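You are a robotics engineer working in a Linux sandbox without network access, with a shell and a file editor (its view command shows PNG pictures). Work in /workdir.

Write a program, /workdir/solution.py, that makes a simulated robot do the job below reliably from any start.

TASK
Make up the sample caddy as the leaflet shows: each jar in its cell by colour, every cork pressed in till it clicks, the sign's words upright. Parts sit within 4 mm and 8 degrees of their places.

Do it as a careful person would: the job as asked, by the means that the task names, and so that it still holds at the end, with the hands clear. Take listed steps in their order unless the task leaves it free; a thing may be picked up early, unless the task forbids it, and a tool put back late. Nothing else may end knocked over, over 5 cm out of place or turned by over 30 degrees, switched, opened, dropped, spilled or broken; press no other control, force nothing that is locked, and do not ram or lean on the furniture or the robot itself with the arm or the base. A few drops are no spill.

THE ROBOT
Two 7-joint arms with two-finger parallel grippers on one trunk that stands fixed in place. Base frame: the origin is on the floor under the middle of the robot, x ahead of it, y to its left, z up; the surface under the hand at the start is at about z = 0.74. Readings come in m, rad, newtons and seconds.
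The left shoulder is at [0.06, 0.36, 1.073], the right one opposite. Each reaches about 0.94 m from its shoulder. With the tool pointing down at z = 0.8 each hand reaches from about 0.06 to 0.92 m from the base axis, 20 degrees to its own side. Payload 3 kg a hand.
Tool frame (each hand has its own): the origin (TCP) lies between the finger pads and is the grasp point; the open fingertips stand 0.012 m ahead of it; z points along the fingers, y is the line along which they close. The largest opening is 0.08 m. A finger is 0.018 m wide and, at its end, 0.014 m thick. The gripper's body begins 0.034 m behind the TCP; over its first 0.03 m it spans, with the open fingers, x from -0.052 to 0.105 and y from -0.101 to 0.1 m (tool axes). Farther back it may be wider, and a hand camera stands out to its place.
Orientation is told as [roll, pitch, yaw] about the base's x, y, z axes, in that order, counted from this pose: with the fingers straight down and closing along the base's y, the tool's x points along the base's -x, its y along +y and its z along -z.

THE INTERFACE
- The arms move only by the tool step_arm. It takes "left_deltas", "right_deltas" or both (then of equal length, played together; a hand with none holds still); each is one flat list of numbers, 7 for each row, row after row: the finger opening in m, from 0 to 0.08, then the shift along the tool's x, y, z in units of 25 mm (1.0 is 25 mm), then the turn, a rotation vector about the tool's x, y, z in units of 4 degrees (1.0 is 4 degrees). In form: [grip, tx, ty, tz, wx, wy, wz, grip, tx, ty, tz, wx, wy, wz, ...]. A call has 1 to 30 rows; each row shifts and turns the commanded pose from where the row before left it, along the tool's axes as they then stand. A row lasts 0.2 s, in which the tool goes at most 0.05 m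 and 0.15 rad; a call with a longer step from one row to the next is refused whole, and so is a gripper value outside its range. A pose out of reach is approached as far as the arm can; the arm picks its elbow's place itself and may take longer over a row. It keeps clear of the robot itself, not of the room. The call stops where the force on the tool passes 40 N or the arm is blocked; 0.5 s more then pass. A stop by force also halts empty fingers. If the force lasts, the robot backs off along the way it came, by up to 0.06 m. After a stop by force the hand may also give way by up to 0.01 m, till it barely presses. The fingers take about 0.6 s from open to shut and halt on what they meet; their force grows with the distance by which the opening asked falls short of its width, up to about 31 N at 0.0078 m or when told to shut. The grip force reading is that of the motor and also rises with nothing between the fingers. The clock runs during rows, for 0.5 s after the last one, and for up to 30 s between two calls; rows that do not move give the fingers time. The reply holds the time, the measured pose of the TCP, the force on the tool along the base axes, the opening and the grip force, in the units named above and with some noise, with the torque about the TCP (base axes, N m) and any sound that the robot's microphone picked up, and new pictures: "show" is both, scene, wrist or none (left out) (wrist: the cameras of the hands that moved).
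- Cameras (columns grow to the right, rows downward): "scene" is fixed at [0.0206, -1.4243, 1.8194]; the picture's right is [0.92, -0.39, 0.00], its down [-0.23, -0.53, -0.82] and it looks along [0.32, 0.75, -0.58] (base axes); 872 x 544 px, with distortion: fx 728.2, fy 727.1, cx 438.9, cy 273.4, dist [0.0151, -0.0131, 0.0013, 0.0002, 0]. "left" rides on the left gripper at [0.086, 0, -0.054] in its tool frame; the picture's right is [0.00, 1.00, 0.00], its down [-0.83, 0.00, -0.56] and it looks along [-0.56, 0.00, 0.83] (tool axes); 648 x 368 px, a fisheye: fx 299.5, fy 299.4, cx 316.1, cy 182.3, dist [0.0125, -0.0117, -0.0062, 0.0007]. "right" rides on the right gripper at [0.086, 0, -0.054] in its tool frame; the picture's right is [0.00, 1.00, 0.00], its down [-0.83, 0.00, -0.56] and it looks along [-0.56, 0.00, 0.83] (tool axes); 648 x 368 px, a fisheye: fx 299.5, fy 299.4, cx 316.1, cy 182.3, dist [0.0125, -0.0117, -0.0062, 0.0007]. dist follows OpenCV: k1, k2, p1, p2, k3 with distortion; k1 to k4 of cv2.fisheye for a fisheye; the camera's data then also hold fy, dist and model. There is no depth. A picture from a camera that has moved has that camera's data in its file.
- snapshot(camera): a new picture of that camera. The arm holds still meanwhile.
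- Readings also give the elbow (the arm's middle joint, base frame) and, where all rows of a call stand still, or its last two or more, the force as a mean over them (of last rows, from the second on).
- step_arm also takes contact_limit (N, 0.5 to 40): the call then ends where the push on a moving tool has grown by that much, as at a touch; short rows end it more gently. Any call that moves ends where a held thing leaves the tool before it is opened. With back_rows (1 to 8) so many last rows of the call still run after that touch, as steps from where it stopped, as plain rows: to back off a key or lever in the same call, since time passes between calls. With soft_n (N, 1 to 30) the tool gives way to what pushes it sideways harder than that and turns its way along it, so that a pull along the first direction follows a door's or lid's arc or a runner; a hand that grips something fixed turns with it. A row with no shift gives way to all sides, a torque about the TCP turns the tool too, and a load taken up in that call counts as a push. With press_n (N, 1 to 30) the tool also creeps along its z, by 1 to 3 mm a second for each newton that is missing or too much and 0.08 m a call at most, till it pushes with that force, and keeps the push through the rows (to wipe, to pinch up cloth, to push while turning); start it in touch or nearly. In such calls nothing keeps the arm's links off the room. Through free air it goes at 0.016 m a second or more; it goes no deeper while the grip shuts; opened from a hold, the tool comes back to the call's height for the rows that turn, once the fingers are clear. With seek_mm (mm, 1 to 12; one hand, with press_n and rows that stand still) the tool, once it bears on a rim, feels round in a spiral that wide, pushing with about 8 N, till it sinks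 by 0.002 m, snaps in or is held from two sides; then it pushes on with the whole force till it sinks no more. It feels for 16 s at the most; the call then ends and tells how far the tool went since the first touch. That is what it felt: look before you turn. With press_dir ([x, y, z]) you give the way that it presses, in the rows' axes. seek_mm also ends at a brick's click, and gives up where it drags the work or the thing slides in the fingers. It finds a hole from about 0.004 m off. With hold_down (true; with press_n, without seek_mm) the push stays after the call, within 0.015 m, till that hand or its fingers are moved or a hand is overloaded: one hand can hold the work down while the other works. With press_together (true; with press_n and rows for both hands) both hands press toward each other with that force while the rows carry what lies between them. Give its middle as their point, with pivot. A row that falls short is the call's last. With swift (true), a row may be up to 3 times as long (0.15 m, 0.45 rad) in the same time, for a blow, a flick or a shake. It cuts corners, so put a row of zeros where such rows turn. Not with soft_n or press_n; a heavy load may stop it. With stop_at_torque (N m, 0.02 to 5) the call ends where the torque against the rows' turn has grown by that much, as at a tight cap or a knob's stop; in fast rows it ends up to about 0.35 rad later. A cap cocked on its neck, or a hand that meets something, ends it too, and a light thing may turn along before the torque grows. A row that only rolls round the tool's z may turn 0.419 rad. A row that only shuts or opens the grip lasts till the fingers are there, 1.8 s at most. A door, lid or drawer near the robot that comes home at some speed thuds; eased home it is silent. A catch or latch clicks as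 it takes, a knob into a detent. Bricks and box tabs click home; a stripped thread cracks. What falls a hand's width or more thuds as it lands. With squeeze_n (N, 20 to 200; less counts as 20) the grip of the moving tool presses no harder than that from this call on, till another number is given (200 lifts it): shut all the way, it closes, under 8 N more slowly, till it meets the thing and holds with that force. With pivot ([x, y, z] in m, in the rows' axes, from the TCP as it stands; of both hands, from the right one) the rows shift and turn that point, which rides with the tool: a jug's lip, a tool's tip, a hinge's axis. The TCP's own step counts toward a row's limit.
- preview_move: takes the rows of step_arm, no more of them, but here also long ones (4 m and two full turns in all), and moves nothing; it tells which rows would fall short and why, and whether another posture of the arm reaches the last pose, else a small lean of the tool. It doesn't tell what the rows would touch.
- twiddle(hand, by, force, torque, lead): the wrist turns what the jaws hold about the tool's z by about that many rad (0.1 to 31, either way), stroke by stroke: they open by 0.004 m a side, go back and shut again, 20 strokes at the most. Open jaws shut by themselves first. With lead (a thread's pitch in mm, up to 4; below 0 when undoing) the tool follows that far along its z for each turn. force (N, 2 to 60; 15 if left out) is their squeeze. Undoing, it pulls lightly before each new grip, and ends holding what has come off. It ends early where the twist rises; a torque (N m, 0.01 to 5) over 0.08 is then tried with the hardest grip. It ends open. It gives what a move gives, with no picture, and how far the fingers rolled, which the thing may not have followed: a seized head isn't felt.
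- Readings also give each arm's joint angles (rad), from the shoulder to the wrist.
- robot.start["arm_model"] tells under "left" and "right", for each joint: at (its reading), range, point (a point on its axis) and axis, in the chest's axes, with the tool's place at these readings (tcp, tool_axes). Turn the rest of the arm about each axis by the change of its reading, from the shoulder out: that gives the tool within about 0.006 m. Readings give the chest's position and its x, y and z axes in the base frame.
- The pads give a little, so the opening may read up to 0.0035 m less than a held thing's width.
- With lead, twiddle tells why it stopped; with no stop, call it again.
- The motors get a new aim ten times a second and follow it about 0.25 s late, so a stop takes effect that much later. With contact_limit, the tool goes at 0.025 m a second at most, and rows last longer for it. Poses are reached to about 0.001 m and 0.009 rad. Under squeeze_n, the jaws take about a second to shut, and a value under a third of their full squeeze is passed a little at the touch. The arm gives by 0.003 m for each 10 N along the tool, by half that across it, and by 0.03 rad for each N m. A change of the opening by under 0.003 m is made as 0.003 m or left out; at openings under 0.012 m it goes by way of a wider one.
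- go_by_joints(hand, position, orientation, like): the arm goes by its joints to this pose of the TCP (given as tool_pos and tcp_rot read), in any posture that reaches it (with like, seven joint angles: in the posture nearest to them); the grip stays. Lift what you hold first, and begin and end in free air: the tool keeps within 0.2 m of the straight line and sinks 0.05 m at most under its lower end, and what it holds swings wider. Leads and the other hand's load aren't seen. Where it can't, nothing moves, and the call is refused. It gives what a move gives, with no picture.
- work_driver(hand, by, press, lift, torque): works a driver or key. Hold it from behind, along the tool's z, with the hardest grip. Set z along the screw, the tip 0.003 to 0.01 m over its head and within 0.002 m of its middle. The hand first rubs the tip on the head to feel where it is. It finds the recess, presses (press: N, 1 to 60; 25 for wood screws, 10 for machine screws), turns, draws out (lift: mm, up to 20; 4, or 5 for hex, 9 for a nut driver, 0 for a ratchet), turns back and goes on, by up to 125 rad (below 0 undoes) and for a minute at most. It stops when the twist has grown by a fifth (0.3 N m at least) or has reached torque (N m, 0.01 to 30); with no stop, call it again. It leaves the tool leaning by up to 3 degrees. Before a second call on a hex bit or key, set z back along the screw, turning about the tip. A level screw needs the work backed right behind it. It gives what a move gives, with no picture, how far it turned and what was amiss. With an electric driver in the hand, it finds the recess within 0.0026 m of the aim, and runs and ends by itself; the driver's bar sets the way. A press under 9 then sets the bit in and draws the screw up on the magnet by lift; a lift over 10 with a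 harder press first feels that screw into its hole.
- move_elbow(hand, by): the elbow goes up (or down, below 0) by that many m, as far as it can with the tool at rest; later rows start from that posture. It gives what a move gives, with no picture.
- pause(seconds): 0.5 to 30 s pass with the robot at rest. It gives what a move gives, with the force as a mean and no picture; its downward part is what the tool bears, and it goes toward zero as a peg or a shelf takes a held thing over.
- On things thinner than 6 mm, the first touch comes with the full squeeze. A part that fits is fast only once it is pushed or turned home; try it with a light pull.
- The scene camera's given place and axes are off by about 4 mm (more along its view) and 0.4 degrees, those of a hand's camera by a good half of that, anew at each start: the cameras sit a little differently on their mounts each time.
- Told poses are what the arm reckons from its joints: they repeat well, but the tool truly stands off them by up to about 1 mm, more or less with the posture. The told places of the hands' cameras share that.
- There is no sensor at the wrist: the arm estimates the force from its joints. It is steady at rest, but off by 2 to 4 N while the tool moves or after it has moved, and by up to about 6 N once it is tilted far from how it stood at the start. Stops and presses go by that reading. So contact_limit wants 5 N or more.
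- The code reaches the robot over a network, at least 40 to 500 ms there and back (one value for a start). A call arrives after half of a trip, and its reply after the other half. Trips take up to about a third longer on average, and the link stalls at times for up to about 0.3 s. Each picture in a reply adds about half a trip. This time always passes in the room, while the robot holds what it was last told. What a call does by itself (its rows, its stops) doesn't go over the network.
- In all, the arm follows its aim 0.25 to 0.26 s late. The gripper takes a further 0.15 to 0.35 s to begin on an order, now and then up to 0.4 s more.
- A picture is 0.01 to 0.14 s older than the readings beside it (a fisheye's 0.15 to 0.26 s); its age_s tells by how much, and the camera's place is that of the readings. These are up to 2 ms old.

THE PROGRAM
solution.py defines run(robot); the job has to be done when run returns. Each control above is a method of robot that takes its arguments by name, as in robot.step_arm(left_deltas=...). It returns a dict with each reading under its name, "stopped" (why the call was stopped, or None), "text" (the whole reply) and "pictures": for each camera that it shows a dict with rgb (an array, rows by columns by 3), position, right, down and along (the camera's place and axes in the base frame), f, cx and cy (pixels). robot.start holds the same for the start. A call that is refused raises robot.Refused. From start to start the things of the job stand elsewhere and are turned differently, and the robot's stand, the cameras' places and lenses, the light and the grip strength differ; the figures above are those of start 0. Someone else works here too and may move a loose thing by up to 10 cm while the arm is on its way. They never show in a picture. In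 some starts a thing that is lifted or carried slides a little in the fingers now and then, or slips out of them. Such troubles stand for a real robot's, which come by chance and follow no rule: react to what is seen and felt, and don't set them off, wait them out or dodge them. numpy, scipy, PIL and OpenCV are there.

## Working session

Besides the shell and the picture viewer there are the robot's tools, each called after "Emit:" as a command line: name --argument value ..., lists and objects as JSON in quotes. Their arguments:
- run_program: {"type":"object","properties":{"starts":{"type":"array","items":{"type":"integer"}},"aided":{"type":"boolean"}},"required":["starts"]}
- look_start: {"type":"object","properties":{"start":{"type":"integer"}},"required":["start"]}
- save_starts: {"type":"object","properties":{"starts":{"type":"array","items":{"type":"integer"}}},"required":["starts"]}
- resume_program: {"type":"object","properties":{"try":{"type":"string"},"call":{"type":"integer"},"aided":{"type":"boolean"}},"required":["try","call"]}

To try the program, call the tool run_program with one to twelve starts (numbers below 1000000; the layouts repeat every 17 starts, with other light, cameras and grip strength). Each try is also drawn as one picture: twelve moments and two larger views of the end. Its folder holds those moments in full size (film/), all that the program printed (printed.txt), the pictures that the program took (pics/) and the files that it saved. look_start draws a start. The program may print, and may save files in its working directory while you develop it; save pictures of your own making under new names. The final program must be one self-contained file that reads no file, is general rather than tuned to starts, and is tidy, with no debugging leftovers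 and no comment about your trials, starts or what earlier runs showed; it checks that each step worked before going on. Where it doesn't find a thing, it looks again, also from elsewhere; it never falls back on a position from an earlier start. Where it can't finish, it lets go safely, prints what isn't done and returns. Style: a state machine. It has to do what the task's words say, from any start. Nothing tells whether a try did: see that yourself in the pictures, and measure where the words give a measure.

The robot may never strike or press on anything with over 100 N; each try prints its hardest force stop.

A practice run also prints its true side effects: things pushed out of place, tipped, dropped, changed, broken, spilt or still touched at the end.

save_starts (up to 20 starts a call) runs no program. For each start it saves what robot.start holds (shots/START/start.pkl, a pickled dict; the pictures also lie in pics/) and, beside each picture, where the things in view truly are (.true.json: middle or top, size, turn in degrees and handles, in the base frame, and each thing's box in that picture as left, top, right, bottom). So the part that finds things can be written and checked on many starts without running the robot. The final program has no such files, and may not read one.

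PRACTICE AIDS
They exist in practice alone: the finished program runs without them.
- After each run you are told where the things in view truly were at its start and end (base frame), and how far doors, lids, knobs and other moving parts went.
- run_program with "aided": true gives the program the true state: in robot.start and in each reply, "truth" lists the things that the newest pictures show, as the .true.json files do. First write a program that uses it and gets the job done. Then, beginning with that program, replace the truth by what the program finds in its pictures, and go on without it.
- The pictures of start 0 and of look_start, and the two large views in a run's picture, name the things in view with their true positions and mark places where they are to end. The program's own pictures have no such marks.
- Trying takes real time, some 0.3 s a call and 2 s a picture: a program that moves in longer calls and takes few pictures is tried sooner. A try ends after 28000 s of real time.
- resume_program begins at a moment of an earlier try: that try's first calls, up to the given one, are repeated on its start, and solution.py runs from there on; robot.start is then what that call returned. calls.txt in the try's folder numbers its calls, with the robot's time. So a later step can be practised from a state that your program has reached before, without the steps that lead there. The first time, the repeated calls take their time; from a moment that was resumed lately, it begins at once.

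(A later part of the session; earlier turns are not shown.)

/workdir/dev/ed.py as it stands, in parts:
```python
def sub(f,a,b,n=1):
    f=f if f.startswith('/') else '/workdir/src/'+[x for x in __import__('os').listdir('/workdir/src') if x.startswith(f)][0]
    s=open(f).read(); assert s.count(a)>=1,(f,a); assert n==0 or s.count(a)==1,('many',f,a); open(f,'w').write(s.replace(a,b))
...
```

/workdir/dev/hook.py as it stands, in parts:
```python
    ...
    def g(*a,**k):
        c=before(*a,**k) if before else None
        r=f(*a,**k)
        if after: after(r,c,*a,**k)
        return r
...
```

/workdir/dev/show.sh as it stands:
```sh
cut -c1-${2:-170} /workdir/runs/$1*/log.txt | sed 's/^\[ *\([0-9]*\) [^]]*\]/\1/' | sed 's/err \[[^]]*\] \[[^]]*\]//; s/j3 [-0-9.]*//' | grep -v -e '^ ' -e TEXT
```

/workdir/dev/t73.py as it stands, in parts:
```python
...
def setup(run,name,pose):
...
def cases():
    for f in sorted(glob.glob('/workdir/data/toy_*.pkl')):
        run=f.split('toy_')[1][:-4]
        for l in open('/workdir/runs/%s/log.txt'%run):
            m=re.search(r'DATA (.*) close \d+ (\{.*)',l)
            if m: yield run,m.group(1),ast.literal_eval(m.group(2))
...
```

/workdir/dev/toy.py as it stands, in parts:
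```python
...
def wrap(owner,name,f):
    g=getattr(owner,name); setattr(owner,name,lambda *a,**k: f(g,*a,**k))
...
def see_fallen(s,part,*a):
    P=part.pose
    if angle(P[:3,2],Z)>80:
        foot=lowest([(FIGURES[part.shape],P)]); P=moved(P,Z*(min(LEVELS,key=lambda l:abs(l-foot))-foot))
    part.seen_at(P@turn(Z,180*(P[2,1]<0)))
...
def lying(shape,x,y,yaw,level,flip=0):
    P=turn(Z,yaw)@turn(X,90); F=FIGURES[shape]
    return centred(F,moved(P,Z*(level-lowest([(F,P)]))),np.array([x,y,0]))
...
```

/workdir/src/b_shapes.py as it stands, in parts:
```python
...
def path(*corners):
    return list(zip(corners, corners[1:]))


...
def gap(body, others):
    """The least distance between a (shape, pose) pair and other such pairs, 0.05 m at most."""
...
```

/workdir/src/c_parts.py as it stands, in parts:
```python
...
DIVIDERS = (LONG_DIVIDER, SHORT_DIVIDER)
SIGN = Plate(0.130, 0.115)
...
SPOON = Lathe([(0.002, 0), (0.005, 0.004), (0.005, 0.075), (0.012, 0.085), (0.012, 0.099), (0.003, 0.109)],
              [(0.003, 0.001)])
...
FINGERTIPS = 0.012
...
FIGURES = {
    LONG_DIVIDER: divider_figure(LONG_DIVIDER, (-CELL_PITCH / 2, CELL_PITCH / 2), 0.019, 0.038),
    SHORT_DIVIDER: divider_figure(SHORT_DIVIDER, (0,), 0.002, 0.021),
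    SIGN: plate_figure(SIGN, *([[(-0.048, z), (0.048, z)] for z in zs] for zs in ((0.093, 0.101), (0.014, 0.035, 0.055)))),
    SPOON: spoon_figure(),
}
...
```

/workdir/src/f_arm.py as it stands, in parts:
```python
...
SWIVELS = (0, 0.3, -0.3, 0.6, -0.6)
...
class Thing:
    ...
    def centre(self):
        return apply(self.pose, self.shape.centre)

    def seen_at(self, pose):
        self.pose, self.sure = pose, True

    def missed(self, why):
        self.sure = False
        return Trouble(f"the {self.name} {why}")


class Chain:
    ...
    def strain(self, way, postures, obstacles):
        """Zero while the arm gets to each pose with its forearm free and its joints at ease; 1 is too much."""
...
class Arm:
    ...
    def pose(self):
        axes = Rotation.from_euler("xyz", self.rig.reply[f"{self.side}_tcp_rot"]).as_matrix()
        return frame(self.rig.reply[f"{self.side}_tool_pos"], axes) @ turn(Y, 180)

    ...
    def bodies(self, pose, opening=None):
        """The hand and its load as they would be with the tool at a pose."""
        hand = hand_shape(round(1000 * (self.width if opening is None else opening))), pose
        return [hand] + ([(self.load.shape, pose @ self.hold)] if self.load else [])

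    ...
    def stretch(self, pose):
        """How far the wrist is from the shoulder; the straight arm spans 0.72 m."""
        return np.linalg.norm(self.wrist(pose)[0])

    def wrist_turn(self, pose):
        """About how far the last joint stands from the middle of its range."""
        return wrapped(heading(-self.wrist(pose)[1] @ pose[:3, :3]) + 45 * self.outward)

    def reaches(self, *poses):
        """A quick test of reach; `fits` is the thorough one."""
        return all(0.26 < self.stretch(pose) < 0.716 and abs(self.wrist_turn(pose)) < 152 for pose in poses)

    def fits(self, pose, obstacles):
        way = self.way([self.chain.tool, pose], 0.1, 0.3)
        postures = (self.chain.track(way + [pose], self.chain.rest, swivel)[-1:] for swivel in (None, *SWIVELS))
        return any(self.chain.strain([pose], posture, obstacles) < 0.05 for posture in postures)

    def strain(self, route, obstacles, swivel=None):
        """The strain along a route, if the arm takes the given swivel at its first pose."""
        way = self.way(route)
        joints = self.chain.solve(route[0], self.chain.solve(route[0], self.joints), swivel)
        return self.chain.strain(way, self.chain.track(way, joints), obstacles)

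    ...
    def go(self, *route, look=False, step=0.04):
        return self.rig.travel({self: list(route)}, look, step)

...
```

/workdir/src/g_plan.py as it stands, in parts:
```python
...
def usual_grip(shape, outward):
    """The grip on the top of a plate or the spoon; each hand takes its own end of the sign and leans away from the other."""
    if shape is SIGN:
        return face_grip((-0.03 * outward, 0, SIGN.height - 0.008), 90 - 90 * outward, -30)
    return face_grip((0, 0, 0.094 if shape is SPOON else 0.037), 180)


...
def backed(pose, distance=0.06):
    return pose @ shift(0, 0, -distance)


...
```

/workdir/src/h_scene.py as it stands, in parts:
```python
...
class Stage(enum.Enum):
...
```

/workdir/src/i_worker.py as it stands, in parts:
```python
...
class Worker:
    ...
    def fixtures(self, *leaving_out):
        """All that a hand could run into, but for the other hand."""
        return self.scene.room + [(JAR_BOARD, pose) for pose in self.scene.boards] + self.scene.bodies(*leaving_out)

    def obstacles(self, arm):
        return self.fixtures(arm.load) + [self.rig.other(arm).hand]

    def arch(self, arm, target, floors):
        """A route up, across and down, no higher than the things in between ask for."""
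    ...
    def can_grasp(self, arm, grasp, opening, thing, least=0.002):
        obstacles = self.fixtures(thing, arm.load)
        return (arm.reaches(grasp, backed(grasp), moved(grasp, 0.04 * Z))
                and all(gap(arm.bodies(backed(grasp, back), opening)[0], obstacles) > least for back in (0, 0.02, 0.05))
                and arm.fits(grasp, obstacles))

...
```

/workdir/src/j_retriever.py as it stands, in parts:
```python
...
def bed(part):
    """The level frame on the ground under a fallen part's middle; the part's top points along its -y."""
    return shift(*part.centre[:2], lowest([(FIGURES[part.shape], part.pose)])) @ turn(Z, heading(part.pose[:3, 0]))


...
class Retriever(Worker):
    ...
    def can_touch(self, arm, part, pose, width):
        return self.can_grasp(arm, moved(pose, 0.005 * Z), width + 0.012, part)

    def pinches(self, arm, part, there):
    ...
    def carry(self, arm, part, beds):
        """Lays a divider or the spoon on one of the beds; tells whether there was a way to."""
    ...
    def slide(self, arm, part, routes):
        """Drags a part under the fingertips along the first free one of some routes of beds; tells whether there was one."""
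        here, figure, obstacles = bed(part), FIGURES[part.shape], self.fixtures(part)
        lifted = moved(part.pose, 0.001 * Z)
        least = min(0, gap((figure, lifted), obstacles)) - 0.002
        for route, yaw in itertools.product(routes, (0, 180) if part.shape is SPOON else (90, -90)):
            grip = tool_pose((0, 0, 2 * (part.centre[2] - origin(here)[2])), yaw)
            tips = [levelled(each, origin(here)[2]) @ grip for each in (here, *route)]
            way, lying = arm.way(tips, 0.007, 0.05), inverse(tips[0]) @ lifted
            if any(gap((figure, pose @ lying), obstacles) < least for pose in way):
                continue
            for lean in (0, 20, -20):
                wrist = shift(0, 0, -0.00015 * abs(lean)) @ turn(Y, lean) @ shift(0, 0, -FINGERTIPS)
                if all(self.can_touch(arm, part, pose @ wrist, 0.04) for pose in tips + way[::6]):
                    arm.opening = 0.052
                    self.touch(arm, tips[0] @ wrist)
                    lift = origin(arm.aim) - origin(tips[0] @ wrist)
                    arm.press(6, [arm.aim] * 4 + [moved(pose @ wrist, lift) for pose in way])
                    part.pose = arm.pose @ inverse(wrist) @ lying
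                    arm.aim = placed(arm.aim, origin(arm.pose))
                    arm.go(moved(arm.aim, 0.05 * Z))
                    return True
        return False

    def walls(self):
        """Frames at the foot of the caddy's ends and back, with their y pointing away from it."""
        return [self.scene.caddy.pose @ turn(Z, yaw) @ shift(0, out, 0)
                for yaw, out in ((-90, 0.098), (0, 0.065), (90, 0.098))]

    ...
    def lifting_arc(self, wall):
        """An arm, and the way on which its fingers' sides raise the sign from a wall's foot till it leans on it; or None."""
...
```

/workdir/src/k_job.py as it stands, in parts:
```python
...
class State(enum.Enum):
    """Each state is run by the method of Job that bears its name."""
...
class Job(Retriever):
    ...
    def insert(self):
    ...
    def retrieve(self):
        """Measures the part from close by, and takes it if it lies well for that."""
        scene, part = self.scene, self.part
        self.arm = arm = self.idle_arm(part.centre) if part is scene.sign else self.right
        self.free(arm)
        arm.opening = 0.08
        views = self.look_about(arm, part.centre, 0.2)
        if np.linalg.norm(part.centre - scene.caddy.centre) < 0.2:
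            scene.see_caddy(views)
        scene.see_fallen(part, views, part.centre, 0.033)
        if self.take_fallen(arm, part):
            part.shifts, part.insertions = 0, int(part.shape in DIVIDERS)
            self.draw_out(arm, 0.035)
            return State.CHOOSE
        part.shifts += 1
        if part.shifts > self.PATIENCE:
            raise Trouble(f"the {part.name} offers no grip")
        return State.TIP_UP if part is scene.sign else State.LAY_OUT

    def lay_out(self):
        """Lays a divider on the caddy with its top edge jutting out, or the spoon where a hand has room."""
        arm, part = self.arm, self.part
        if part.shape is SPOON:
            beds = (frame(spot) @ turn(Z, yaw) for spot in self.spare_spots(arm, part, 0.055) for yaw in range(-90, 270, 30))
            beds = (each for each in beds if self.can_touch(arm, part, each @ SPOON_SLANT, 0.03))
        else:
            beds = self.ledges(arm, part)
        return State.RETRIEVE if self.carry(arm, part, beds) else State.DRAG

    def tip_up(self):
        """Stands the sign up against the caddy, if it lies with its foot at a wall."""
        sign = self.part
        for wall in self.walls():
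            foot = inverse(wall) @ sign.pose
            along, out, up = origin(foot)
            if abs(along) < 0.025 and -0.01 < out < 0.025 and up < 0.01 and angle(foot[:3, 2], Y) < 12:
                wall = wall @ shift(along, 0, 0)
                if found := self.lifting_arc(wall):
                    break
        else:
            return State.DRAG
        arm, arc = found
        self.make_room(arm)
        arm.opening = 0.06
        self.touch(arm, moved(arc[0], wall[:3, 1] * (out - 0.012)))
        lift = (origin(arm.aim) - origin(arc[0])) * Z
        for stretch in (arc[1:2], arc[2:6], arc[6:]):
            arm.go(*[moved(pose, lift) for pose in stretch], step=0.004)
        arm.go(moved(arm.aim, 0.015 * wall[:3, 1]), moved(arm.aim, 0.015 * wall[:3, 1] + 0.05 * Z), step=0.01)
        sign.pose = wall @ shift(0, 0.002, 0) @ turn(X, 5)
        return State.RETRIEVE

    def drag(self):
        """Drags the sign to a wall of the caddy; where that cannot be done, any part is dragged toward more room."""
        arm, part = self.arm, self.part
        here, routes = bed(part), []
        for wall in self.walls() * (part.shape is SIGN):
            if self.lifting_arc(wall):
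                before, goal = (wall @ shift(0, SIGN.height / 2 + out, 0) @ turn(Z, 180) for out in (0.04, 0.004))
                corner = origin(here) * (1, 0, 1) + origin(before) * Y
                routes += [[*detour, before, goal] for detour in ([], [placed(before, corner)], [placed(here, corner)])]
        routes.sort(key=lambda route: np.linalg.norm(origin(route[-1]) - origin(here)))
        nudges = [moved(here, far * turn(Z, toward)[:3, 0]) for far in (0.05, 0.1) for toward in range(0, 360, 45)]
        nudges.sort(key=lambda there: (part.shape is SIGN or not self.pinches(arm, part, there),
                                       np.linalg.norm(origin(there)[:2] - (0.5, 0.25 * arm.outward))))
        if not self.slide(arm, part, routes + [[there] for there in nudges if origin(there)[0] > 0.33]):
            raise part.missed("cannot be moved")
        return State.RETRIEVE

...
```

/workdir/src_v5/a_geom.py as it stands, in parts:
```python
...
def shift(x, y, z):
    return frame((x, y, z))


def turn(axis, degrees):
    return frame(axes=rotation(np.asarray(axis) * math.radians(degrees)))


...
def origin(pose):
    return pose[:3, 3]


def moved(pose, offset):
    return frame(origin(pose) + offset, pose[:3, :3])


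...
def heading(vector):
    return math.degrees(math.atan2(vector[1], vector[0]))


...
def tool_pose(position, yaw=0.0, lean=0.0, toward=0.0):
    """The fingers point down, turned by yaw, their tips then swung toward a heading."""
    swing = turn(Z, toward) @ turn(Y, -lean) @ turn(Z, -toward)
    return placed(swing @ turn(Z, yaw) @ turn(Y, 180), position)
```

```bash
cd /workdir/dev; (time python3 t73.py) 2>&1 | cut -c1-260
```

```text
0 019_start120 long divider [0.489, -0.019, 0.741] -89.0 OK 4s lay_out drag lay_out drag lay_out drag lay_out insert
0 019_start120 long divider [0.489, -0.019, 0.741] 91.0 OK 5s lay_out drag lay_out drag lay_out drag lay_out insert
1 019_start120 first short divider [0.657, -0.107, 0.749] -96.0 OK 2s lay_out drag lay_out insert
1 019_start120 first short divider [0.657, -0.107, 0.749] 84.0 OK 2s lay_out drag lay_out insert
2 019_start120 spoon [0.398, -0.128, 0.745] -79.0 OK 2s lay_out drag lay_out insert
2 019_start120 spoon [0.398, -0.128, 0.745] 101.0 OK 2s lay_out drag insert
3 019_start120 sign [0.39, 0.388, 0.741] -60.0 OK 3s tip_up drag tip_up insert
3 019_start120 sign [0.39, 0.388, 0.741] 120.0 OK 2s tip_up drag tip_up insert
4 019_start121 second short divider [0.745, -0.172, 0.768] 4 skipped
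5 019_start121 spoon [0.845, -0.291, 0.753] 68.0 OK 1s lay_out insert
5 019_start121 spoon [0.845, -0.291, 0.753] 248.0 OK 1s lay_out insert
6 019_start121 sign [0.389, 0.385, 0.741] -60.0 FAIL 4s tip_up drag tip_up !the right arm has no free way tip_up !the right arm has no free way tip_up !the right arm has no free way
6 019_start121 sign [0.389, 0.385, 0.741] 120.0 FAIL 7s tip_up drag tip_up drag tip_up drag tip_up !the right arm has no free way tip_up !the right arm has no free way tip_up !the right arm has no free way
7 019_start122 long divider [0.596, -0.076, 0.759] -96.0 OK 1s lay_out insert
7 019_start122 long divider [0.596, -0.076, 0.759] 84.0 OK 1s lay_out insert
8 019_start122 first short divider [0.561, -0.09, 0.758] -124.0 OK 1s lay_out insert
8 019_start122 first short divider [0.561, -0.09, 0.758] 56.0 OK 1s lay_out insert
9 019_start122 spoon [0.647, -0.246, 0.753] -118.0 OK 1s insert
9 019_start122 spoon [0.647, -0.246, 0.753] 62.0 OK 1s insert
10 019_start122 sign [0.391, 0.38, 0.741] -60.0 OK 2s tip_up drag tip_up insert
10 019_start122 sign [0.391, 0.38, 0.741] 120.0 OK 2s tip_up drag tip_up insert
11 019_start123 long divider [0.636, -0.097, 0.749] -71.0 OK 1s lay_out insert
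11 019_start123 long divider [0.636, -0.097, 0.749] 109.0 OK 1s lay_out insert
12 019_start123 first short divider [0.641, -0.145, 0.752] -99.0 FAIL 5s lay_out drag !the first short divider cannot be moved lay_out drag !the first short divider cannot be moved lay_out drag !the first short divider cann
12 019_start123 first short divider [0.641, -0.145, 0.752] 81.0 OK 1s lay_out insert
13 019_start123 spoon [0.645, -0.251, 0.753] -121.0 OK 1s insert
13 019_start123 spoon [0.645, -0.251, 0.753] 59.0 OK 1s insert
14 019_start123 sign [0.392, 0.38, 0.741] -60.0 OK 2s tip_up drag tip_up insert
14 019_start123 sign [0.392, 0.38, 0.741] 120.0 OK 2s tip_up drag tip_up insert
15 019_start124 sign [0.739, -0.193, 0.79] -90.0 FAIL 13s tip_up drag tip_up drag tip_up drag tip_up drag tip_up drag tip_up drag tip_up drag tip_up drag tip_up drag tip_up drag !the sign offers no grip !the 
15 019_start124 sign [0.739, -0.193, 0.79] 90.0 FAIL 13s tip_up drag tip_up drag tip_up drag tip_up drag tip_up drag tip_up drag tip_up drag tip_up drag tip_up drag tip_up drag !the sign offers no grip !the 
16 019_start124 spoon [0.677, -0.304, 0.753] -132.0 OK 2s lay_out drag insert
16 019_start124 spoon [0.677, -0.304, 0.753] 48.0 OK 2s lay_out insert
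17 019_start126 long divider [0.753, -0.254, 0.765] 32 skipped
18 019_start126 first short divider [0.594, -0.147, 0.746] -161.0 OK 4s lay_out drag lay_out insert
18 019_start126 first short divider [0.594, -0.147, 0.746] 19.0 OK 4s lay_out drag lay_out insert
19 019_start126 spoon [0.748, -0.347, 0.765] 69.0 OK 2s lay_out insert
19 019_start126 spoon [0.748, -0.347, 0.765] 249.0 OK 1s insert
20 019_start126 sign [0.498, 0.449, 0.741] -60.0 OK 3s tip_up drag tip_up insert
20 019_start126 sign [0.498, 0.449, 0.741] 120.0 OK 3s tip_up drag tip_up insert
21 019_start128 long divider [0.488, -0.053, 0.741] -90.0 OK 1s lay_out insert
21 019_start128 long divider [0.488, -0.053, 0.741] 90.0 OK 1s lay_out insert
22 019_start128 second short divider [0.726, -0.27, 0.761] -89.0 OK 1s lay_out insert
22 019_start128 second short divider [0.726, -0.27, 0.761] 91.0 OK 1s lay_out insert
23 019_start128 spoon [0.682, -0.388, 0.753] -106.0 OK 1s insert
23 019_start128 spoon [0.682, -0.388, 0.753] 74.0 OK 2s lay_out insert
24 019_start130 sign [0.573, -0.092, 0.747] -93.0 FAIL 11s tip_up drag !the sign cannot be moved tip_up drag !the sign cannot be moved tip_up drag !the sign cannot be moved
24 019_start130 sign [0.573, -0.092, 0.747] 87.0 FAIL 9s tip_up drag !the sign cannot be moved tip_up drag !the sign cannot be moved tip_up drag !the sign cannot be moved
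25 019_start130 spoon [0.621, -0.247, 0.753] -120.0 OK 1s insert
25 019_start130 spoon [0.621, -0.247, 0.753] 60.0 OK 1s insert
26 019_start131 sign [0.609, -0.097, 0.749] -90.0 OK 3s tip_up drag tip_up insert
26 019_start131 sign [0.609, -0.097, 0.749] 90.0 OK 3s tip_up drag tip_up insert
27 019_start131 spoon [0.593, -0.195, 0.753] -121.0 OK 1s insert
27 019_start131 spoon [0.593, -0.195, 0.753] 59.0 OK 1s insert
28 019_start133 sign [0.562, -0.058, 0.749] -92.0 FAIL 12s tip_up drag tip_up drag tip_up drag tip_up drag tip_up drag tip_up drag tip_up drag tip_up drag tip_up drag tip_up drag !the sign offers no grip !the 
28 019_start133 sign [0.562, -0.058, 0.749] 88.0 FAIL 14s tip_up drag tip_up drag tip_up drag tip_up drag tip_up drag tip_up drag tip_up drag tip_up drag tip_up drag tip_up drag !the sign offers no grip !the 
29 019_start133 spoon [0.633, -0.162, 0.753] -122.0 OK 1s insert
29 019_start133 spoon [0.633, -0.162, 0.753] 58.0 OK 1s insert
30 019_start135 sign [0.788, -0.163, 0.792] 40 skipped
31 019_start135 spoon [0.401, -0.133, 0.745] -59.0 OK 1s lay_out insert
31 019_start135 spoon [0.401, -0.133, 0.745] 121.0 OK 2s lay_out insert

real	2m57.181s
user	2m56.848s
sys	0m0.207s
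```

```bash
cd /workdir/dev; cat > t77.py <<'EOF'
from t73 import *
k=int(sys.argv[1]); run,name,t=list(cases())[k]
j,part=setup(run,name,lambda sh,s: lying(sh,*t['centre'][:2],t['yaw'],t['foot_top_z'][0]))
s=j.scene
print('caddy',np.round(origin(s.caddy.pose),3),'rack',np.round(origin(s.rack.pose),3),heading(s.rack.pose[:3,0]),'corks',[np.round(c.centre,3).tolist() for c in j.unseen],'boards',[np.round(origin(b),3) for b in s.boards])
def _r(g,w,arm,target):
    try: return g(w,arm,target)
    except Trouble:
        ob=w.obstacles(arm); r=w.arch(arm,target,(0.89,0.925))
        print(' route',arm.side,np.round(origin(arm.aim),3),np.round(origin(target),3),'yaw',heading(target[:3,0]),'turn',arm.wrist_turn(target),'stretch',arm.stretch(target),[round(arm.strain(r,ob,e),2) for e in SWIVELS],[round(arm.strain(r,ob[:-1],e),2) for e in SWIVELS],np.round(arm.joints,2))
        raise
wrap(Worker,'route',_r)
def _l(g,w,wall):
    r=g(w,wall); print('  arc',np.round(origin(wall),3),r and r[0].side); return r
wrap(Retriever,'lifting_arc',_l)
print(go(j,True)[:0])
EOF
python3 t77.py 6 | head -40; python3 t77.py 24 | head -20;  python3 t77.py 28 | head -30
```

```text
caddy [0.399 0.098 0.74 ] rack [ 0.833 -0.175  0.748] -89.83199246310163 corks [[0.391, -0.052, 0.752], [0.48, -0.061, 0.752], [0.473, -0.367, 0.756], [0.677, -0.371, 0.761], [0.56, -0.096, 0.758], [0.538, -0.306, 0.761]] boards [array([0.834, 0.407, 0.748])]
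CHOOSE None None None
FIND_FALLEN sign [0.389 0.385 0.741] -60
RETRIEVE sign [0.389 0.385 0.741] -60
TIP_UP sign [0.389 0.385 0.741] -60
DRAG sign [0.389 0.385 0.741] -60
  arc [ 0.399 -0.     0.74 ] left
  arc [0.464 0.098 0.74 ] left
  arc [0.399 0.196 0.74 ] right
RETRIEVE sign [0.399 0.257 0.739] 180
TIP_UP sign [0.399 0.257 0.742] 180
  arc [0.399 0.196 0.74 ] right
 route right [ 0.47 -0.45  1.02] [0.399 0.339 0.766] yaw -86.95163172718154 turn -15.440835515419934 stretch 0.6873868811839201 [np.float64(1.96), np.float64(2.25), np.float64(1.89), np.float64(1.89), np.float64(1.77)] [np.float64(0.0), np.float64(0.24), np.float64(0.0), np.float64(0.5), np.float64(0.0)] [ 0.44 -0.4  -0.65  2.55 -0.29  0.94 -1.03]
TROUBLE the right arm has no free way
RECOVER sign [0.399 0.257 0.742] 180
CHOOSE sign [0.399 0.257 0.742] 180
RETRIEVE sign [0.399 0.257 0.742] 180
TIP_UP sign [0.399 0.257 0.742] 180
  arc [0.399 0.196 0.74 ] right
 route right [ 0.47 -0.45  1.02] [0.399 0.339 0.766] yaw -86.95163172718154 turn -15.440835515419934 stretch 0.6873868811839201 [np.float64(1.96), np.float64(2.25), np.float64(1.89), np.float64(1.89), np.float64(1.77)] [np.float64(0.0), np.float64(0.24), np.float64(0.0), np.float64(0.5), np.float64(0.0)] [ 0.44 -0.4  -0.65  2.55 -0.29  0.94 -1.03]
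TROUBLE the right arm has no free way
RECOVER sign [0.399 0.257 0.742] 180
CHOOSE sign [0.399 0.257 0.742] 180
RETRIEVE sign [0.399 0.257 0.742] 180
TIP_UP sign [0.399 0.257 0.742] 180
  arc [0.399 0.196 0.74 ] right
 route right [ 0.47 -0.45  1.02] [0.399 0.339 0.766] yaw -86.95163172718154 turn -15.440835515419934 stretch 0.6873868811839201 [np.float64(1.96), np.float64(2.25), np.float64(1.89), np.float64(1.89), np.float64(1.77)] [np.float64(0.0), np.float64(0.24), np.float64(0.0), np.float64(0.5), np.float64(0.0)] [ 0.44 -0.4  -0.65  2.55 -0.29  0.94 -1.03]
TROUBLE the right arm has no free way
[]
caddy [0.401 0.024 0.74 ] rack [ 0.835 -0.218  0.748] -89.60792133643733 corks [[0.545, -0.221, 0.758], [0.567, 0.122, 0.759], [0.791, -0.467, 0.757], [0.918, -0.349, 0.754], [0.606, -0.182, 0.762], [0.77, -0.4, 0.763], [0.835, -0.345, 0.762]] boards [array([0.887, 0.357, 0.748])]
CHOOSE None None None
FIND_FALLEN sign [ 0.573 -0.092  0.741] -93
RETRIEVE sign [ 0.573 -0.092  0.741] -93
TIP_UP sign [ 0.573 -0.092  0.741] -93
DRAG sign [ 0.573 -0.092  0.741] -93
  arc [ 0.401 -0.074  0.74 ] right
  arc [0.466 0.024 0.74 ] left
  arc [0.401 0.122 0.74 ] left
TROUBLE the sign cannot be moved
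RECOVER sign [ 0.573 -0.092  0.741] -93
CHOOSE sign [ 0.573 -0.092  0.741] -93
FIND_FALLEN sign [ 0.573 -0.092  0.741] -93
RETRIEVE sign [ 0.573 -0.092  0.741] -93
TIP_UP sign [ 0.573 -0.092  0.741] -93
DRAG sign [ 0.573 -0.092  0.741] -93
  arc [ 0.401 -0.074  0.74 ] right
  arc [0.466 0.024 0.74 ] left
  arc [0.401 0.122 0.74 ] left
TROUBLE the sign cannot be moved
caddy [0.4   0.108 0.74 ] rack [ 0.833 -0.125  0.748] -90.26822221317634 corks [[0.564, 0.021, 0.748], [0.433, -0.039, 0.749], [0.556, -0.372, 0.747], [0.781, -0.387, 0.748], [0.716, -0.226, 0.753], [0.656, -0.253, 0.754]] boards [array([0.835, 0.457, 0.748])]
CHOOSE None None None
FIND_FALLEN sign [ 0.562 -0.058  0.75 ] -92
RETRIEVE sign [ 0.562 -0.058  0.75 ] -92
TIP_UP sign [ 0.562 -0.058  0.75 ] -92
DRAG sign [ 0.562 -0.058  0.75 ] -92
  arc [0.4  0.01 0.74] left
  arc [0.465 0.108 0.74 ] None
  arc [0.4   0.206 0.74 ] right
RETRIEVE sign [ 0.562 -0.158  0.747] -92
TIP_UP sign [ 0.562 -0.158  0.75 ] -92
DRAG sign [ 0.562 -0.158  0.75 ] -92
  arc [0.4  0.01 0.74] left
  arc [0.465 0.108 0.74 ] None
  arc [0.4   0.206 0.74 ] right
RETRIEVE sign [ 0.491 -0.229  0.748] -92
TIP_UP sign [ 0.491 -0.229  0.75 ] -92
DRAG sign [ 0.491 -0.229  0.75 ] -92
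  arc [0.4  0.01 0.74] left
  arc [0.465 0.108 0.74 ] None
  arc [0.4   0.206 0.74 ] right
RETRIEVE sign [ 0.491 -0.279  0.748] -92
TIP_UP sign [ 0.491 -0.279  0.75 ] -92
DRAG sign [ 0.491 -0.279  0.75 ] -92
  arc [0.4  0.01 0.74] left
  arc [0.465 0.108 0.74 ] None
  arc [0.4   0.206 0.74 ] right
RETRIEVE sign [ 0.491 -0.229  0.748] -92
TIP_UP sign [ 0.491 -0.229  0.75 ] -92
DRAG sign [ 0.491 -0.229  0.75 ] -92
```

```bash
cd /workdir; grep -n "spoon" runs/027_start120/log.txt | head -20; grep -v "settle\|cork 0\|round 0\|fallen [01]\|top_grip None" runs/027_start120/log.txt | sed -n '/== drag spoon/,$p' | sed 's/err \[[^]]*\] \[[^]]*\]//; s/j3 [-0-9.]*//' | cut -c1-170 | head -40
cd dev; cat > t78.py <<'EOF'
from t73 import *
k=int(sys.argv[1]); run,name,t=list(cases())[k]
j,part=setup(run,name,lambda sh,s: lying(sh,*t['centre'][:2],t['yaw'],t['foot_top_z'][0]+.001))
s=j.scene; part.sure=True; arm=j.right; here=bed(part); ob=j.fixtures(part)
for yaw in (0,180):
  for lean in (0,20,-20):
    grip = tool_pose((0, 0, 2 * (part.centre[2] - origin(here)[2])), yaw)
    wrist = shift(0, 0, -0.00015 * abs(lean)) @ turn(Y, lean) @ shift(0, 0, -FINGERTIPS)
    P=moved(here@grip@wrist,.005*Z)
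    print(yaw,lean,arm.reaches(P),round(arm.wrist_turn(P)),[round(1000*gap(arm.bodies(backed(P,b),.052)[0],ob),1) for b in (0,.02,.05)],arm.fits(P,ob))
EOF
python3 t78.py 2
```

```text
524:[255 918.8 c212] == find_fallen spoon
530:[257 926.4 c222]   see_fallen spoon centre [398.4 -126.2 745.0] lean 90 x-heading -79 top-heading -169  | vs truth [0.4 0.8 0.0] tilt 90 yaw -79.0
547:[257 926.4 c235] == retrieve spoon
555:[259 958.3 c239]   see_fallen spoon centre [398.8 -125.8 745.0] lean 90 x-heading -79 top-heading -169  | vs truth [0.8 1.2 0.0] tilt 90 yaw -79.0
557:[259 958.3 c239] == lay_out spoon
559:[259 958.3 c239] == drag spoon
567:[264 976.9 c240] == retrieve spoon
575:[266 984.9 c243]   see_fallen spoon centre [398.7 -128.3 748.0] lean 90 x-heading -78 top-heading -168  | vs truth [-0.3 -0.3 3.0] tilt 90 yaw -79.0
577:[266 984.9 c243] == lay_out spoon
579:[266 984.9 c243] == drag spoon
587:[271 1003.1 c244] == retrieve spoon
593:[273 1011.1 c250] TROUBLE the spoon is not found
594:[273 1011.1 c250] == recover spoon
596:[274 1020.1 c250] == find_fallen spoon
602:[276 1028.6 c262]   see_fallen spoon centre [399.2 -125.4 745.0] lean 90 x-heading -78 top-heading -168  | vs truth [0.2 0.6 0.0] tilt 90 yaw -79.0
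617:[276 1028.6 c278] == retrieve spoon
625:[278 1064.9 c282]   see_fallen spoon centre [399.5 -125.3 745.0] lean 90 x-heading -79 top-heading -169  | vs truth [0.5 0.7 0.0] tilt 90 yaw -79.0
627:[278 1064.9 c282] == lay_out spoon
629:[278 1064.9 c282] == drag spoon
637:[283 1083.7 c283] == retrieve spoon
[259 958.3 c239] == drag spoon
[260 968.9 c240]   play r 24   [398.9 -129.6 777.5]  w 52.0 F [3.4, 0.5, 0.3]   | true [398 -127 745] tilt 90 yaw -79.0
[261 972.0 c240]   play r 12  {'contact_limit': 7} [400.0 -129.8 762.2]  w 52.0 F [2.5, 1.0, 3.9]   | true [398 -127 745] tilt 90 yaw -79.0
[262 972.9 c240]   play r 1   [400.0 -129.8 762.3]  w 52.0 F [2.6, 1.7, 1.7]   | true [398 -127 745] tilt 90 yaw -79.0
[263 975.8 c240]   play r 14  {'press_n': 8} [440.5 -168.2 754.6]  w 52.0 F [2.8, -1.4, 3.2]   | true [399 -128 745] tilt 90 yaw -79.0
[263 975.8 c240]     TEXT ['stopped in row 12 (right hand): the force on the tool passed its limit at 40 N (the readings are from after th']
[264 976.9 c240]   play r 2   [439.8 -167.4 803.9]  w 52.0 F [4.0, 2.2, -1.2]   | true [399 -128 745] tilt 90 yaw -79.0
[264 976.9 c240]   < slide True
[264 976.9 c240] == retrieve spoon
[265 980.6 c240]   play r 12 L  [434.4 -162.6 860.5]  w 80.0 F [1.7, 1.2, -1.4]   | true [399 -128 745] tilt 90 yaw -79.0
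[266 984.9 c240]   play r 14 L  [436.9 -167.5 860.2]  w 80.0 F [3.1, 1.3, 1.1]   | true [399 -128 745] tilt 90 yaw -79.0
[266 984.9 c240]   see_caddy  | vs truth [-0.2 1.2 0.0] tilt 0 yaw -90.0
[266 984.9 c243]   see_fallen spoon centre [398.7 -128.3 748.0] lean 90 x-heading -78 top-heading -168  | vs truth [-0.3 -0.3 3.0] tilt 90 yaw -79.0
[266 984.9 c243]   < take_fallen False
[266 984.9 c243] == lay_out spoon
[266 984.9 c243]   < carry False
[266 984.9 c243] == drag spoon
[267 994.5 c244]   play r 23   [398.6 -131.4 782.0]  w 52.0 F [3.3, 1.0, 1.8]   | true [399 -128 745] tilt 90 yaw -79.0
[268 997.6 c244]   play r 12  {'contact_limit': 7} [398.8 -131.6 765.5]  w 52.0 F [3.6, 0.0, 2.9]   | true [399 -128 745] tilt 90 yaw -79.0
[269 998.5 c244]   play r 1   [397.7 -131.5 765.8]  w 52.0 F [3.5, 0.3, 1.7]   | true [399 -128 745] tilt 90 yaw -79.0
[270 1001.9 c244]   play r 14  {'press_n': 8} [454.8 -186.9 754.5]  w 52.0 F [2.7, 2.0, 1.1]   | true [399 -126 745] tilt 90 yaw -79.0
[270 1001.9 c244]     TEXT ['stopped in row 14 (right hand): the force on the tool passed its limit at 40 N (the readings are from after th']
[271 1003.1 c244]   play r 2   [455.1 -186.9 804.8]  w 52.0 F [3.7, 1.1, 0.6]   | true [399 -126 745] tilt 90 yaw -79.0
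[271 1003.1 c244]   < slide True
[271 1003.1 c244] == retrieve spoon
[272 1006.8 c244]   play r 12 L  [449.9 -181.1 859.8]  w 80.0 F [1.8, 2.1, -1.4]   | true [399 -126 745] tilt 90 yaw -79.0
[273 1011.1 c244]   play r 14 L  [451.9 -186.8 860.1]  w 80.0 F [1.6, -0.3, -0.7]   | true [399 -126 745] tilt 90 yaw -79.0
[273 1011.1 c250] TROUBLE the spoon is not found
[273 1011.1 c250] == recover spoon
[274 1020.1 c250]   play r 6  {'contact_limit': 25} [451.8 -186.6 909.6]  w 80.0 F [2.1, 1.1, -2.1]   | true [399 -126 745] tilt 90 yaw -79.0
[274 1020.1 c250] == find_fallen spoon
[275 1024.2 c250]   play r 14 L  [418.3 -172.9 947.2]  w 80.0 F [2.8, 0.9, 0.4]   | true [399 -126 745] tilt 90 yaw -79.0
[276 1028.6 c250]   play r 14 L  [438.3 -215.6 947.1]  w 80.0 F [1.9, 0.7, -0.5]   | true [399 -126 745] tilt 90 yaw -79.0
[276 1028.6 c262]   see_fallen spoon centre [399.2 -125.4 745.0] lean 90 x-heading -78 top-heading -168  | vs truth [0.2 0.6 0.0] tilt 90 yaw -79.0
[276 1028.6 c278] == retrieve spoon
[277 1060.6 c279]   play r 12 L  [394.3 -124.8 870.3]  w 80.0 F [1.4, 0.9, -0.2]   | true [399 -126 745] tilt 90 yaw -79.0
[278 1064.9 c279]   play r 14 L  [397.9 -129.6 869.9]  w 80.0 F [1.1, -0.7, 0.3]   | true [399 -126 745] tilt 90 yaw -79.0
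[278 1064.9 c279]   see_caddy  | vs truth [-0.4 1.0 0.0] tilt 0 yaw -90.0
[278 1064.9 c282]   see_fallen spoon centre [399.5 -125.3 745.0] lean 90 x-heading -79 top-heading -169  | vs truth [0.5 0.7 0.0] tilt 90 yaw -79.0
[278 1064.9 c282]   < take_fallen False
0 0 False -158 [np.float64(-3.7), np.float64(-4.0), np.float64(25.0)] True
0 20 True -142 [np.float64(14.9), np.float64(33.7), 50.0] True
0 -20 False -170 [np.float64(-16.9), np.float64(-19.9), np.float64(-10.6)] False
180 0 True 22 [np.float64(15.0), np.float64(30.1), np.float64(37.6)] True
180 20 True 10 [np.float64(5.6), np.float64(10.7), np.float64(22.5)] True
180 -20 True 38 [np.float64(14.9), np.float64(33.7), 50.0] True
```

```bash
cd /workdir/dev; cat ed.py; cat > /tmp/p.py <<'EOF'
import sys; sys.path.insert(0,'/workdir/dev')
from ed import *
sub('j_','''        return self.can_grasp(arm, moved(pose, 0.005 * Z), width + 0.012, part)
''','''        """Whether the fingertips can come down on a pose, short of the place where the other hand waits."""
        return origin(pose)[1] * arm.outward > -0.22 and self.can_grasp(arm, moved(pose, 0.005 * Z), width + 0.012, part)
''')
sub('j_','''        """Drags a part under the fingertips along the first free one of some routes of beds; tells whether there was one."""
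        here, figure, obstacles = bed(part), FIGURES[part.shape], self.fixtures(part)
''','''        """Drags a plate under the fingertips along the first free one of some routes of beds; tells whether there was one."""
        here, figure, obstacles = bed(part), FIGURES[part.shape], self.fixtures(part)
''')
sub('j_','''itertools.product(routes, (0, 180) if part.shape is SPOON else (90, -90)):''','''itertools.product(routes, (90, -90)):''')
sub('k_','''            part.shifts, part.insertions = 0, int(part.shape in DIVIDERS)
''','''            part.insertions = int(part.shape in DIVIDERS)
''')
sub('k_','''        if part.shifts > self.PATIENCE:
''','''        if part.shifts % 5 == 0:
''')
sub('k_','''        return State.RETRIEVE if self.carry(arm, part, beds) else State.DRAG
''','''        if self.carry(arm, part, beds):
            return State.RETRIEVE
        if part.shape is SPOON:
            raise part.missed("offers no grip")
        return State.DRAG
''')
sub('k_','''        """Drags the sign to a wall of the caddy; where that cannot be done, any part is dragged toward more room."""
        arm, part = self.arm, self.part
        here, routes = bed(part), []
        for wall in self.walls() * (part.shape is SIGN):
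            if self.lifting_arc(wall):
''','''        """Drags the sign to a wall of the caddy; where that cannot be done, a plate is dragged toward more room."""
        arm, part = self.arm, self.part
        here, routes = bed(part), []
        for wall in self.walls() * (part.shape is SIGN):
            places = (wall @ shift(along, 0, 0) for along in (0, 0.02, -0.02))
            if (wall := next((place for place in places if self.lifting_arc(place)), None)) is not None:
''')
sub('k_','if abs(along) < 0.025 and','if abs(along) < 0.032 and')
EOF
python3 /tmp/p.py; cat > t79.py <<'EOF'
from t73 import *
for k,(run,name,t) in enumerate(cases()):
    if name!='sign' or abs(t['tilt']-90)>8: continue
    if sys.argv[1:] and str(k) not in sys.argv[1:]: continue
    for full in (0,1):
      for flip in (0,180):
        z=t['foot_top_z'][0]; z=.748 if .744<z<.75 else z
        j,part=setup(run,name,lambda sh,s: lying(sh,*t['centre'][:2],t['yaw']+flip,z)); s=j.scene
        if full:
            j.unseen=[]
            for p in s.parts[:-1]: p.in_rack=None; p.stage=Stage.DONE; p.seen_at(s.caddy.pose@p.seat)
        tr=go(j,len(sys.argv)>1); print(k,run,t['centre'],t['yaw']+flip,'full' if full else 'early','OK' if part.stage is Stage.DONE else 'FAIL',' '.join(x for x in tr if x not in ('retrieve','find_fallen','recover','press','check'))[:150],flush=True)
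EOF
python3 t79.py
```

```text
def sub(f,a,b,n=1):
    f=f if f.startswith('/') else '/workdir/src/'+[x for x in __import__('os').listdir('/workdir/src') if x.startswith(f)][0]
    s=open(f).read(); assert s.count(a)>=1,(f,a); assert n==0 or s.count(a)==1,('many',f,a); open(f,'w').write(s.replace(a,b))
def between(f,a,b,new):
    f='/workdir/src/'+[x for x in __import__('os').listdir('/workdir/src') if x.startswith(f)][0]
    s=open(f).read(); i=s.index(a); k=s.index(b,i+1); open(f,'w').write(s[:i]+new+s[k:])
3 019_start120 [0.39, 0.388, 0.741] -60.0 early OK tip_up drag tip_up insert
3 019_start120 [0.39, 0.388, 0.741] 120.0 early OK tip_up drag tip_up insert
3 019_start120 [0.39, 0.388, 0.741] -60.0 full OK tip_up drag tip_up drag tip_up drag tip_up !the sign offers no grip tip_up drag insert
3 019_start120 [0.39, 0.388, 0.741] 120.0 full OK tip_up drag tip_up tip_up drag insert
6 019_start121 [0.389, 0.385, 0.741] -60.0 early OK tip_up drag tip_up insert
6 019_start121 [0.389, 0.385, 0.741] 120.0 early OK tip_up drag tip_up insert
6 019_start121 [0.389, 0.385, 0.741] -60.0 full OK tip_up drag tip_up drag tip_up drag tip_up drag !the sign offers no grip tip_up insert
6 019_start121 [0.389, 0.385, 0.741] 120.0 full OK tip_up drag tip_up insert
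10 019_start122 [0.391, 0.38, 0.741] -60.0 early OK tip_up drag tip_up insert
10 019_start122 [0.391, 0.38, 0.741] 120.0 early OK tip_up drag tip_up insert
10 019_start122 [0.391, 0.38, 0.741] -60.0 full OK tip_up drag tip_up drag tip_up tip_up drag insert
10 019_start122 [0.391, 0.38, 0.741] 120.0 full OK tip_up drag tip_up tip_up drag insert
14 019_start123 [0.392, 0.38, 0.741] -60.0 early OK tip_up drag tip_up insert
14 019_start123 [0.392, 0.38, 0.741] 120.0 early OK tip_up drag tip_up insert
14 019_start123 [0.392, 0.38, 0.741] -60.0 full OK tip_up drag tip_up drag tip_up tip_up drag insert
14 019_start123 [0.392, 0.38, 0.741] 120.0 full OK tip_up drag tip_up tip_up drag insert
15 019_start124 [0.739, -0.193, 0.79] -90.0 early FAIL tip_up drag tip_up drag tip_up drag tip_up drag !the sign offers no grip tip_up drag tip_up drag tip_up drag tip_up drag !the sign offers no grip tip_
15 019_start124 [0.739, -0.193, 0.79] 90.0 early FAIL tip_up drag tip_up drag tip_up drag tip_up drag !the sign offers no grip tip_up drag tip_up drag tip_up drag tip_up drag !the sign offers no grip tip_
15 019_start124 [0.739, -0.193, 0.79] -90.0 full FAIL tip_up drag tip_up drag tip_up drag tip_up drag !the sign offers no grip tip_up drag tip_up drag tip_up drag tip_up drag !the sign offers no grip tip_
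15 019_start124 [0.739, -0.193, 0.79] 90.0 full FAIL tip_up drag tip_up drag tip_up drag tip_up drag !the sign offers no grip tip_up drag tip_up drag tip_up drag tip_up drag !the sign offers no grip tip_
20 019_start126 [0.498, 0.449, 0.741] -60.0 early OK tip_up drag tip_up insert
20 019_start126 [0.498, 0.449, 0.741] 120.0 early OK tip_up drag tip_up insert
20 019_start126 [0.498, 0.449, 0.741] -60.0 full OK tip_up drag tip_up tip_up drag insert
20 019_start126 [0.498, 0.449, 0.741] 120.0 full OK tip_up drag tip_up tip_up drag insert
24 019_start130 [0.573, -0.092, 0.747] -93.0 early FAIL tip_up drag !the sign cannot be moved tip_up drag !the sign cannot be moved tip_up drag !the sign cannot be moved
24 019_start130 [0.573, -0.092, 0.747] 87.0 early FAIL tip_up drag !the sign cannot be moved tip_up drag !the sign cannot be moved tip_up drag !the sign cannot be moved
24 019_start130 [0.573, -0.092, 0.747] -93.0 full FAIL tip_up drag !the sign cannot be moved tip_up drag !the sign cannot be moved tip_up drag !the sign cannot be moved
24 019_start130 [0.573, -0.092, 0.747] 87.0 full FAIL tip_up drag !the sign cannot be moved tip_up drag !the sign cannot be moved tip_up drag !the sign cannot be moved
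26 019_start131 [0.609, -0.097, 0.749] -90.0 early OK tip_up drag tip_up insert
26 019_start131 [0.609, -0.097, 0.749] 90.0 early OK tip_up drag tip_up insert
26 019_start131 [0.609, -0.097, 0.749] -90.0 full OK tip_up drag tip_up insert
26 019_start131 [0.609, -0.097, 0.749] 90.0 full OK tip_up drag tip_up insert
28 019_start133 [0.562, -0.058, 0.749] -92.0 early FAIL tip_up drag tip_up drag tip_up drag tip_up drag !the sign offers no grip tip_up drag tip_up drag tip_up drag tip_up drag !the sign offers no grip tip_
28 019_start133 [0.562, -0.058, 0.749] 88.0 early FAIL tip_up drag tip_up drag tip_up drag tip_up drag !the sign offers no grip tip_up drag tip_up drag tip_up drag tip_up drag !the sign offers no grip tip_
28 019_start133 [0.562, -0.058, 0.749] -92.0 full OK tip_up drag tip_up insert
28 019_start133 [0.562, -0.058, 0.749] 88.0 full OK tip_up drag tip_up insert
```

```bash
cd /workdir/dev; python3 t79.py 3 | cut -c1-150 | tail -48; python3 t79.py 24 | cut -c1-150 | head -20
```

```text
PRESS sign [0.456 0.035 0.81 ] -90
CHECK sign [0.456 0.035 0.81 ] -90
CHOOSE sign [0.456 0.034 0.812] -90
3 019_start120 [0.39, 0.388, 0.741] 120.0 early OK tip_up drag tip_up insert
CHOOSE None None None
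FIND_FALLEN sign [0.39  0.388 0.741] -60
RETRIEVE sign [0.39  0.388 0.741] -60
TIP_UP sign [0.39  0.388 0.741] -60
DRAG sign [0.39  0.388 0.741] -60
RETRIEVE sign [0.39  0.288 0.74 ] -60
TIP_UP sign [0.39  0.288 0.742] -60
DRAG sign [0.39  0.288 0.742] -60
RETRIEVE sign [0.461 0.217 0.74 ] -60
TIP_UP sign [0.461 0.217 0.742] -60
DRAG sign [0.461 0.217 0.742] -60
RETRIEVE sign [0.401 0.178 0.74 ] 180
TIP_UP sign [0.401 0.178 0.742] 180
RETRIEVE sign [0.401 0.113 0.797] 0
TROUBLE the sign offers no grip
RECOVER sign [0.401 0.113 0.797] 0
CHOOSE sign [0.401 0.113 0.797] 0
RETRIEVE sign [0.401 0.113 0.797] 0
TIP_UP sign [0.401 0.113 0.797] 0
DRAG sign [0.401 0.113 0.797] 0
RETRIEVE sign [0.471 0.184 0.795] 0
CHOOSE sign [0.471 0.184 0.83 ] 180
INSERT sign [0.471 0.184 0.83 ] 180
PRESS sign [0.456 0.035 0.81 ] -90
CHECK sign [0.456 0.035 0.81 ] -90
CHOOSE sign [0.456 0.034 0.812] -90
3 019_start120 [0.39, 0.388, 0.741] -60.0 full OK tip_up drag tip_up drag tip_up drag tip_up !the sign offers no grip tip_up drag insert
CHOOSE None None None
FIND_FALLEN sign [0.39  0.388 0.741] 120
RETRIEVE sign [0.39  0.388 0.741] 120
TIP_UP sign [0.39  0.388 0.741] 120
DRAG sign [0.39  0.388 0.741] 120
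RETRIEVE sign [0.401 0.178 0.74 ] 180
TIP_UP sign [0.401 0.178 0.742] 180
RETRIEVE sign [0.401 0.113 0.797] 0
TIP_UP sign [0.401 0.113 0.797] 0
DRAG sign [0.401 0.113 0.797] 0
RETRIEVE sign [0.471 0.184 0.795] 0
CHOOSE sign [0.471 0.184 0.83 ] 180
INSERT sign [0.471 0.184 0.83 ] 180
PRESS sign [0.456 0.035 0.81 ] -90
CHECK sign [0.456 0.035 0.81 ] -90
CHOOSE sign [0.456 0.034 0.812] -90
3 019_start120 [0.39, 0.388, 0.741] 120.0 full OK tip_up drag tip_up tip_up drag insert
CHOOSE None None None
FIND_FALLEN sign [ 0.573 -0.092  0.741] -93
RETRIEVE sign [ 0.573 -0.092  0.741] -93
TIP_UP sign [ 0.573 -0.092  0.741] -93
DRAG sign [ 0.573 -0.092  0.741] -93
TROUBLE the sign cannot be moved
RECOVER sign [ 0.573 -0.092  0.741] -93
CHOOSE sign [ 0.573 -0.092  0.741] -93
FIND_FALLEN sign [ 0.573 -0.092  0.741] -93
RETRIEVE sign [ 0.573 -0.092  0.741] -93
TIP_UP sign [ 0.573 -0.092  0.741] -93
DRAG sign [ 0.573 -0.092  0.741] -93
TROUBLE the sign cannot be moved
RECOVER sign [ 0.573 -0.092  0.741] -93
CHOOSE sign [ 0.573 -0.092  0.741] -93
FIND_FALLEN sign [ 0.573 -0.092  0.741] -93
RETRIEVE sign [ 0.573 -0.092  0.741] -93
TIP_UP sign [ 0.573 -0.092  0.741] -93
DRAG sign [ 0.573 -0.092  0.741] -93
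TROUBLE the sign cannot be moved
```

```bash
cd /workdir/dev; cat > t80.py <<'EOF'
from t73 import *
run,name,t=list(cases())[3]
j,part=setup(run,name,lambda sh,s: s.caddy.pose@turn(Z,90)@shift(0,.1,0)@turn(X,5)); s=j.scene
for p in s.parts[:-1]: p.in_rack=None; p.stage=Stage.DONE; p.seen_at(s.caddy.pose@p.seat)
see_fallen(s,part); ob=j.fixtures(part)
for arm in j.rig.arms:
  for flip in (0,180):
    P=part.pose@turn(Z,flip)@usual_grip(SIGN,arm.outward)
    print(arm.side,flip,np.round(origin(P),3),arm.reaches(P,backed(P),moved(P,.04*Z)),round(arm.stretch(P),3),round(arm.wrist_turn(P)),[round(1000*gap(arm.bodies(backed(P,b),.024)[0],ob),1) for b in (0,.02,.05)],arm.fits(P,ob), [round(1000*gap(arm.bodies(P,.024)[0],[o])) for o in ob])
print([ (o[0].__class__.__name__,np.round(origin(o[1]),2).tolist()) for o in ob])
EOF
python3 t80.py; grep -n "def gap" -A16 ../src/b_shapes.py
```

```text
left 0 [0.371 0.109 0.847] False 0.261 103 [np.float64(1.4), np.float64(18.7), np.float64(45.8)] False [50, 50, 47, 50, 50, 42, 43, 50, 50, 50, 30, 48, 36, 15, 50, 45, 21, 37, 24, 1, 50]
left 180 [0.431 0.109 0.847] True 0.467 -103 [np.float64(1.5), np.float64(21.3), 50.0] True [50, 50, 46, 50, 50, 50, 43, 50, 50, 39, 15, 50, 50, 41, 44, 29, 1, 50, 50, 34, 50]
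right 0 [0.431 0.109 0.847] True 0.572 90 [np.float64(1.5), np.float64(21.3), 50.0] True [50, 50, 46, 50, 50, 50, 43, 50, 50, 39, 15, 50, 50, 41, 44, 29, 1, 50, 50, 34, 50]
right 180 [0.371 0.109 0.847] True 0.42 -119 [np.float64(1.4), np.float64(18.7), np.float64(45.8)] False [50, 50, 47, 50, 50, 42, 43, 50, 50, 50, 30, 48, 36, 15, 50, 45, 21, 37, 24, 1, 50]
[('Blocks', [0.0, 0.0, 0.0]), ('Blocks', [0.83, 0.45, 0.75]), ('Blocks', [0.4, 0.02, 0.74]), ('Blocks', [0.83, -0.12, 0.75]), ('Blocks', [0.86, 0.33, 0.74]), ('Plate', [0.39, 0.03, 0.75]), ('Plate', [0.39, 0.06, 0.75]), ('Plate', [0.39, 0.01, 0.75]), ('Lathe', [0.42, -0.01, 0.75]), ('Lathe', [0.42, 0.03, 0.75]), ('Lathe', [0.42, 0.08, 0.75]), ('Lathe', [0.37, -0.01, 0.75]), ('Lathe', [0.37, 0.03, 0.75]), ('Lathe', [0.37, 0.08, 0.75]), ('Lathe', [0.42, -0.01, 0.8]), ('Lathe', [0.42, 0.03, 0.8]), ('Lathe', [0.42, 0.08, 0.8]), ('Lathe', [0.37, -0.01, 0.8]), ('Lathe', [0.37, 0.03, 0.8]), ('Lathe', [0.37, 0.08, 0.8]), ('Lathe', [0.39, -0.06, 0.75])]
159:def gap(body, others):
160-    """The least distance between a (shape, pose) pair and other such pairs, 0.05 m at most."""
161-    shape, pose = body
162-    least = 0.05
163-    for other, other_pose in others:
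164-        relative = inverse(pose) @ other_pose
165-        if shape.distance(apply(relative, other.centre)[None])[0] < other.radius + least:
166-            least = min(least, shape.distance(apply(relative, other.skin)).min(),
167-                        other.distance(apply(inverse(relative), shape.skin)).min())
168-    return least
169-
170-
```

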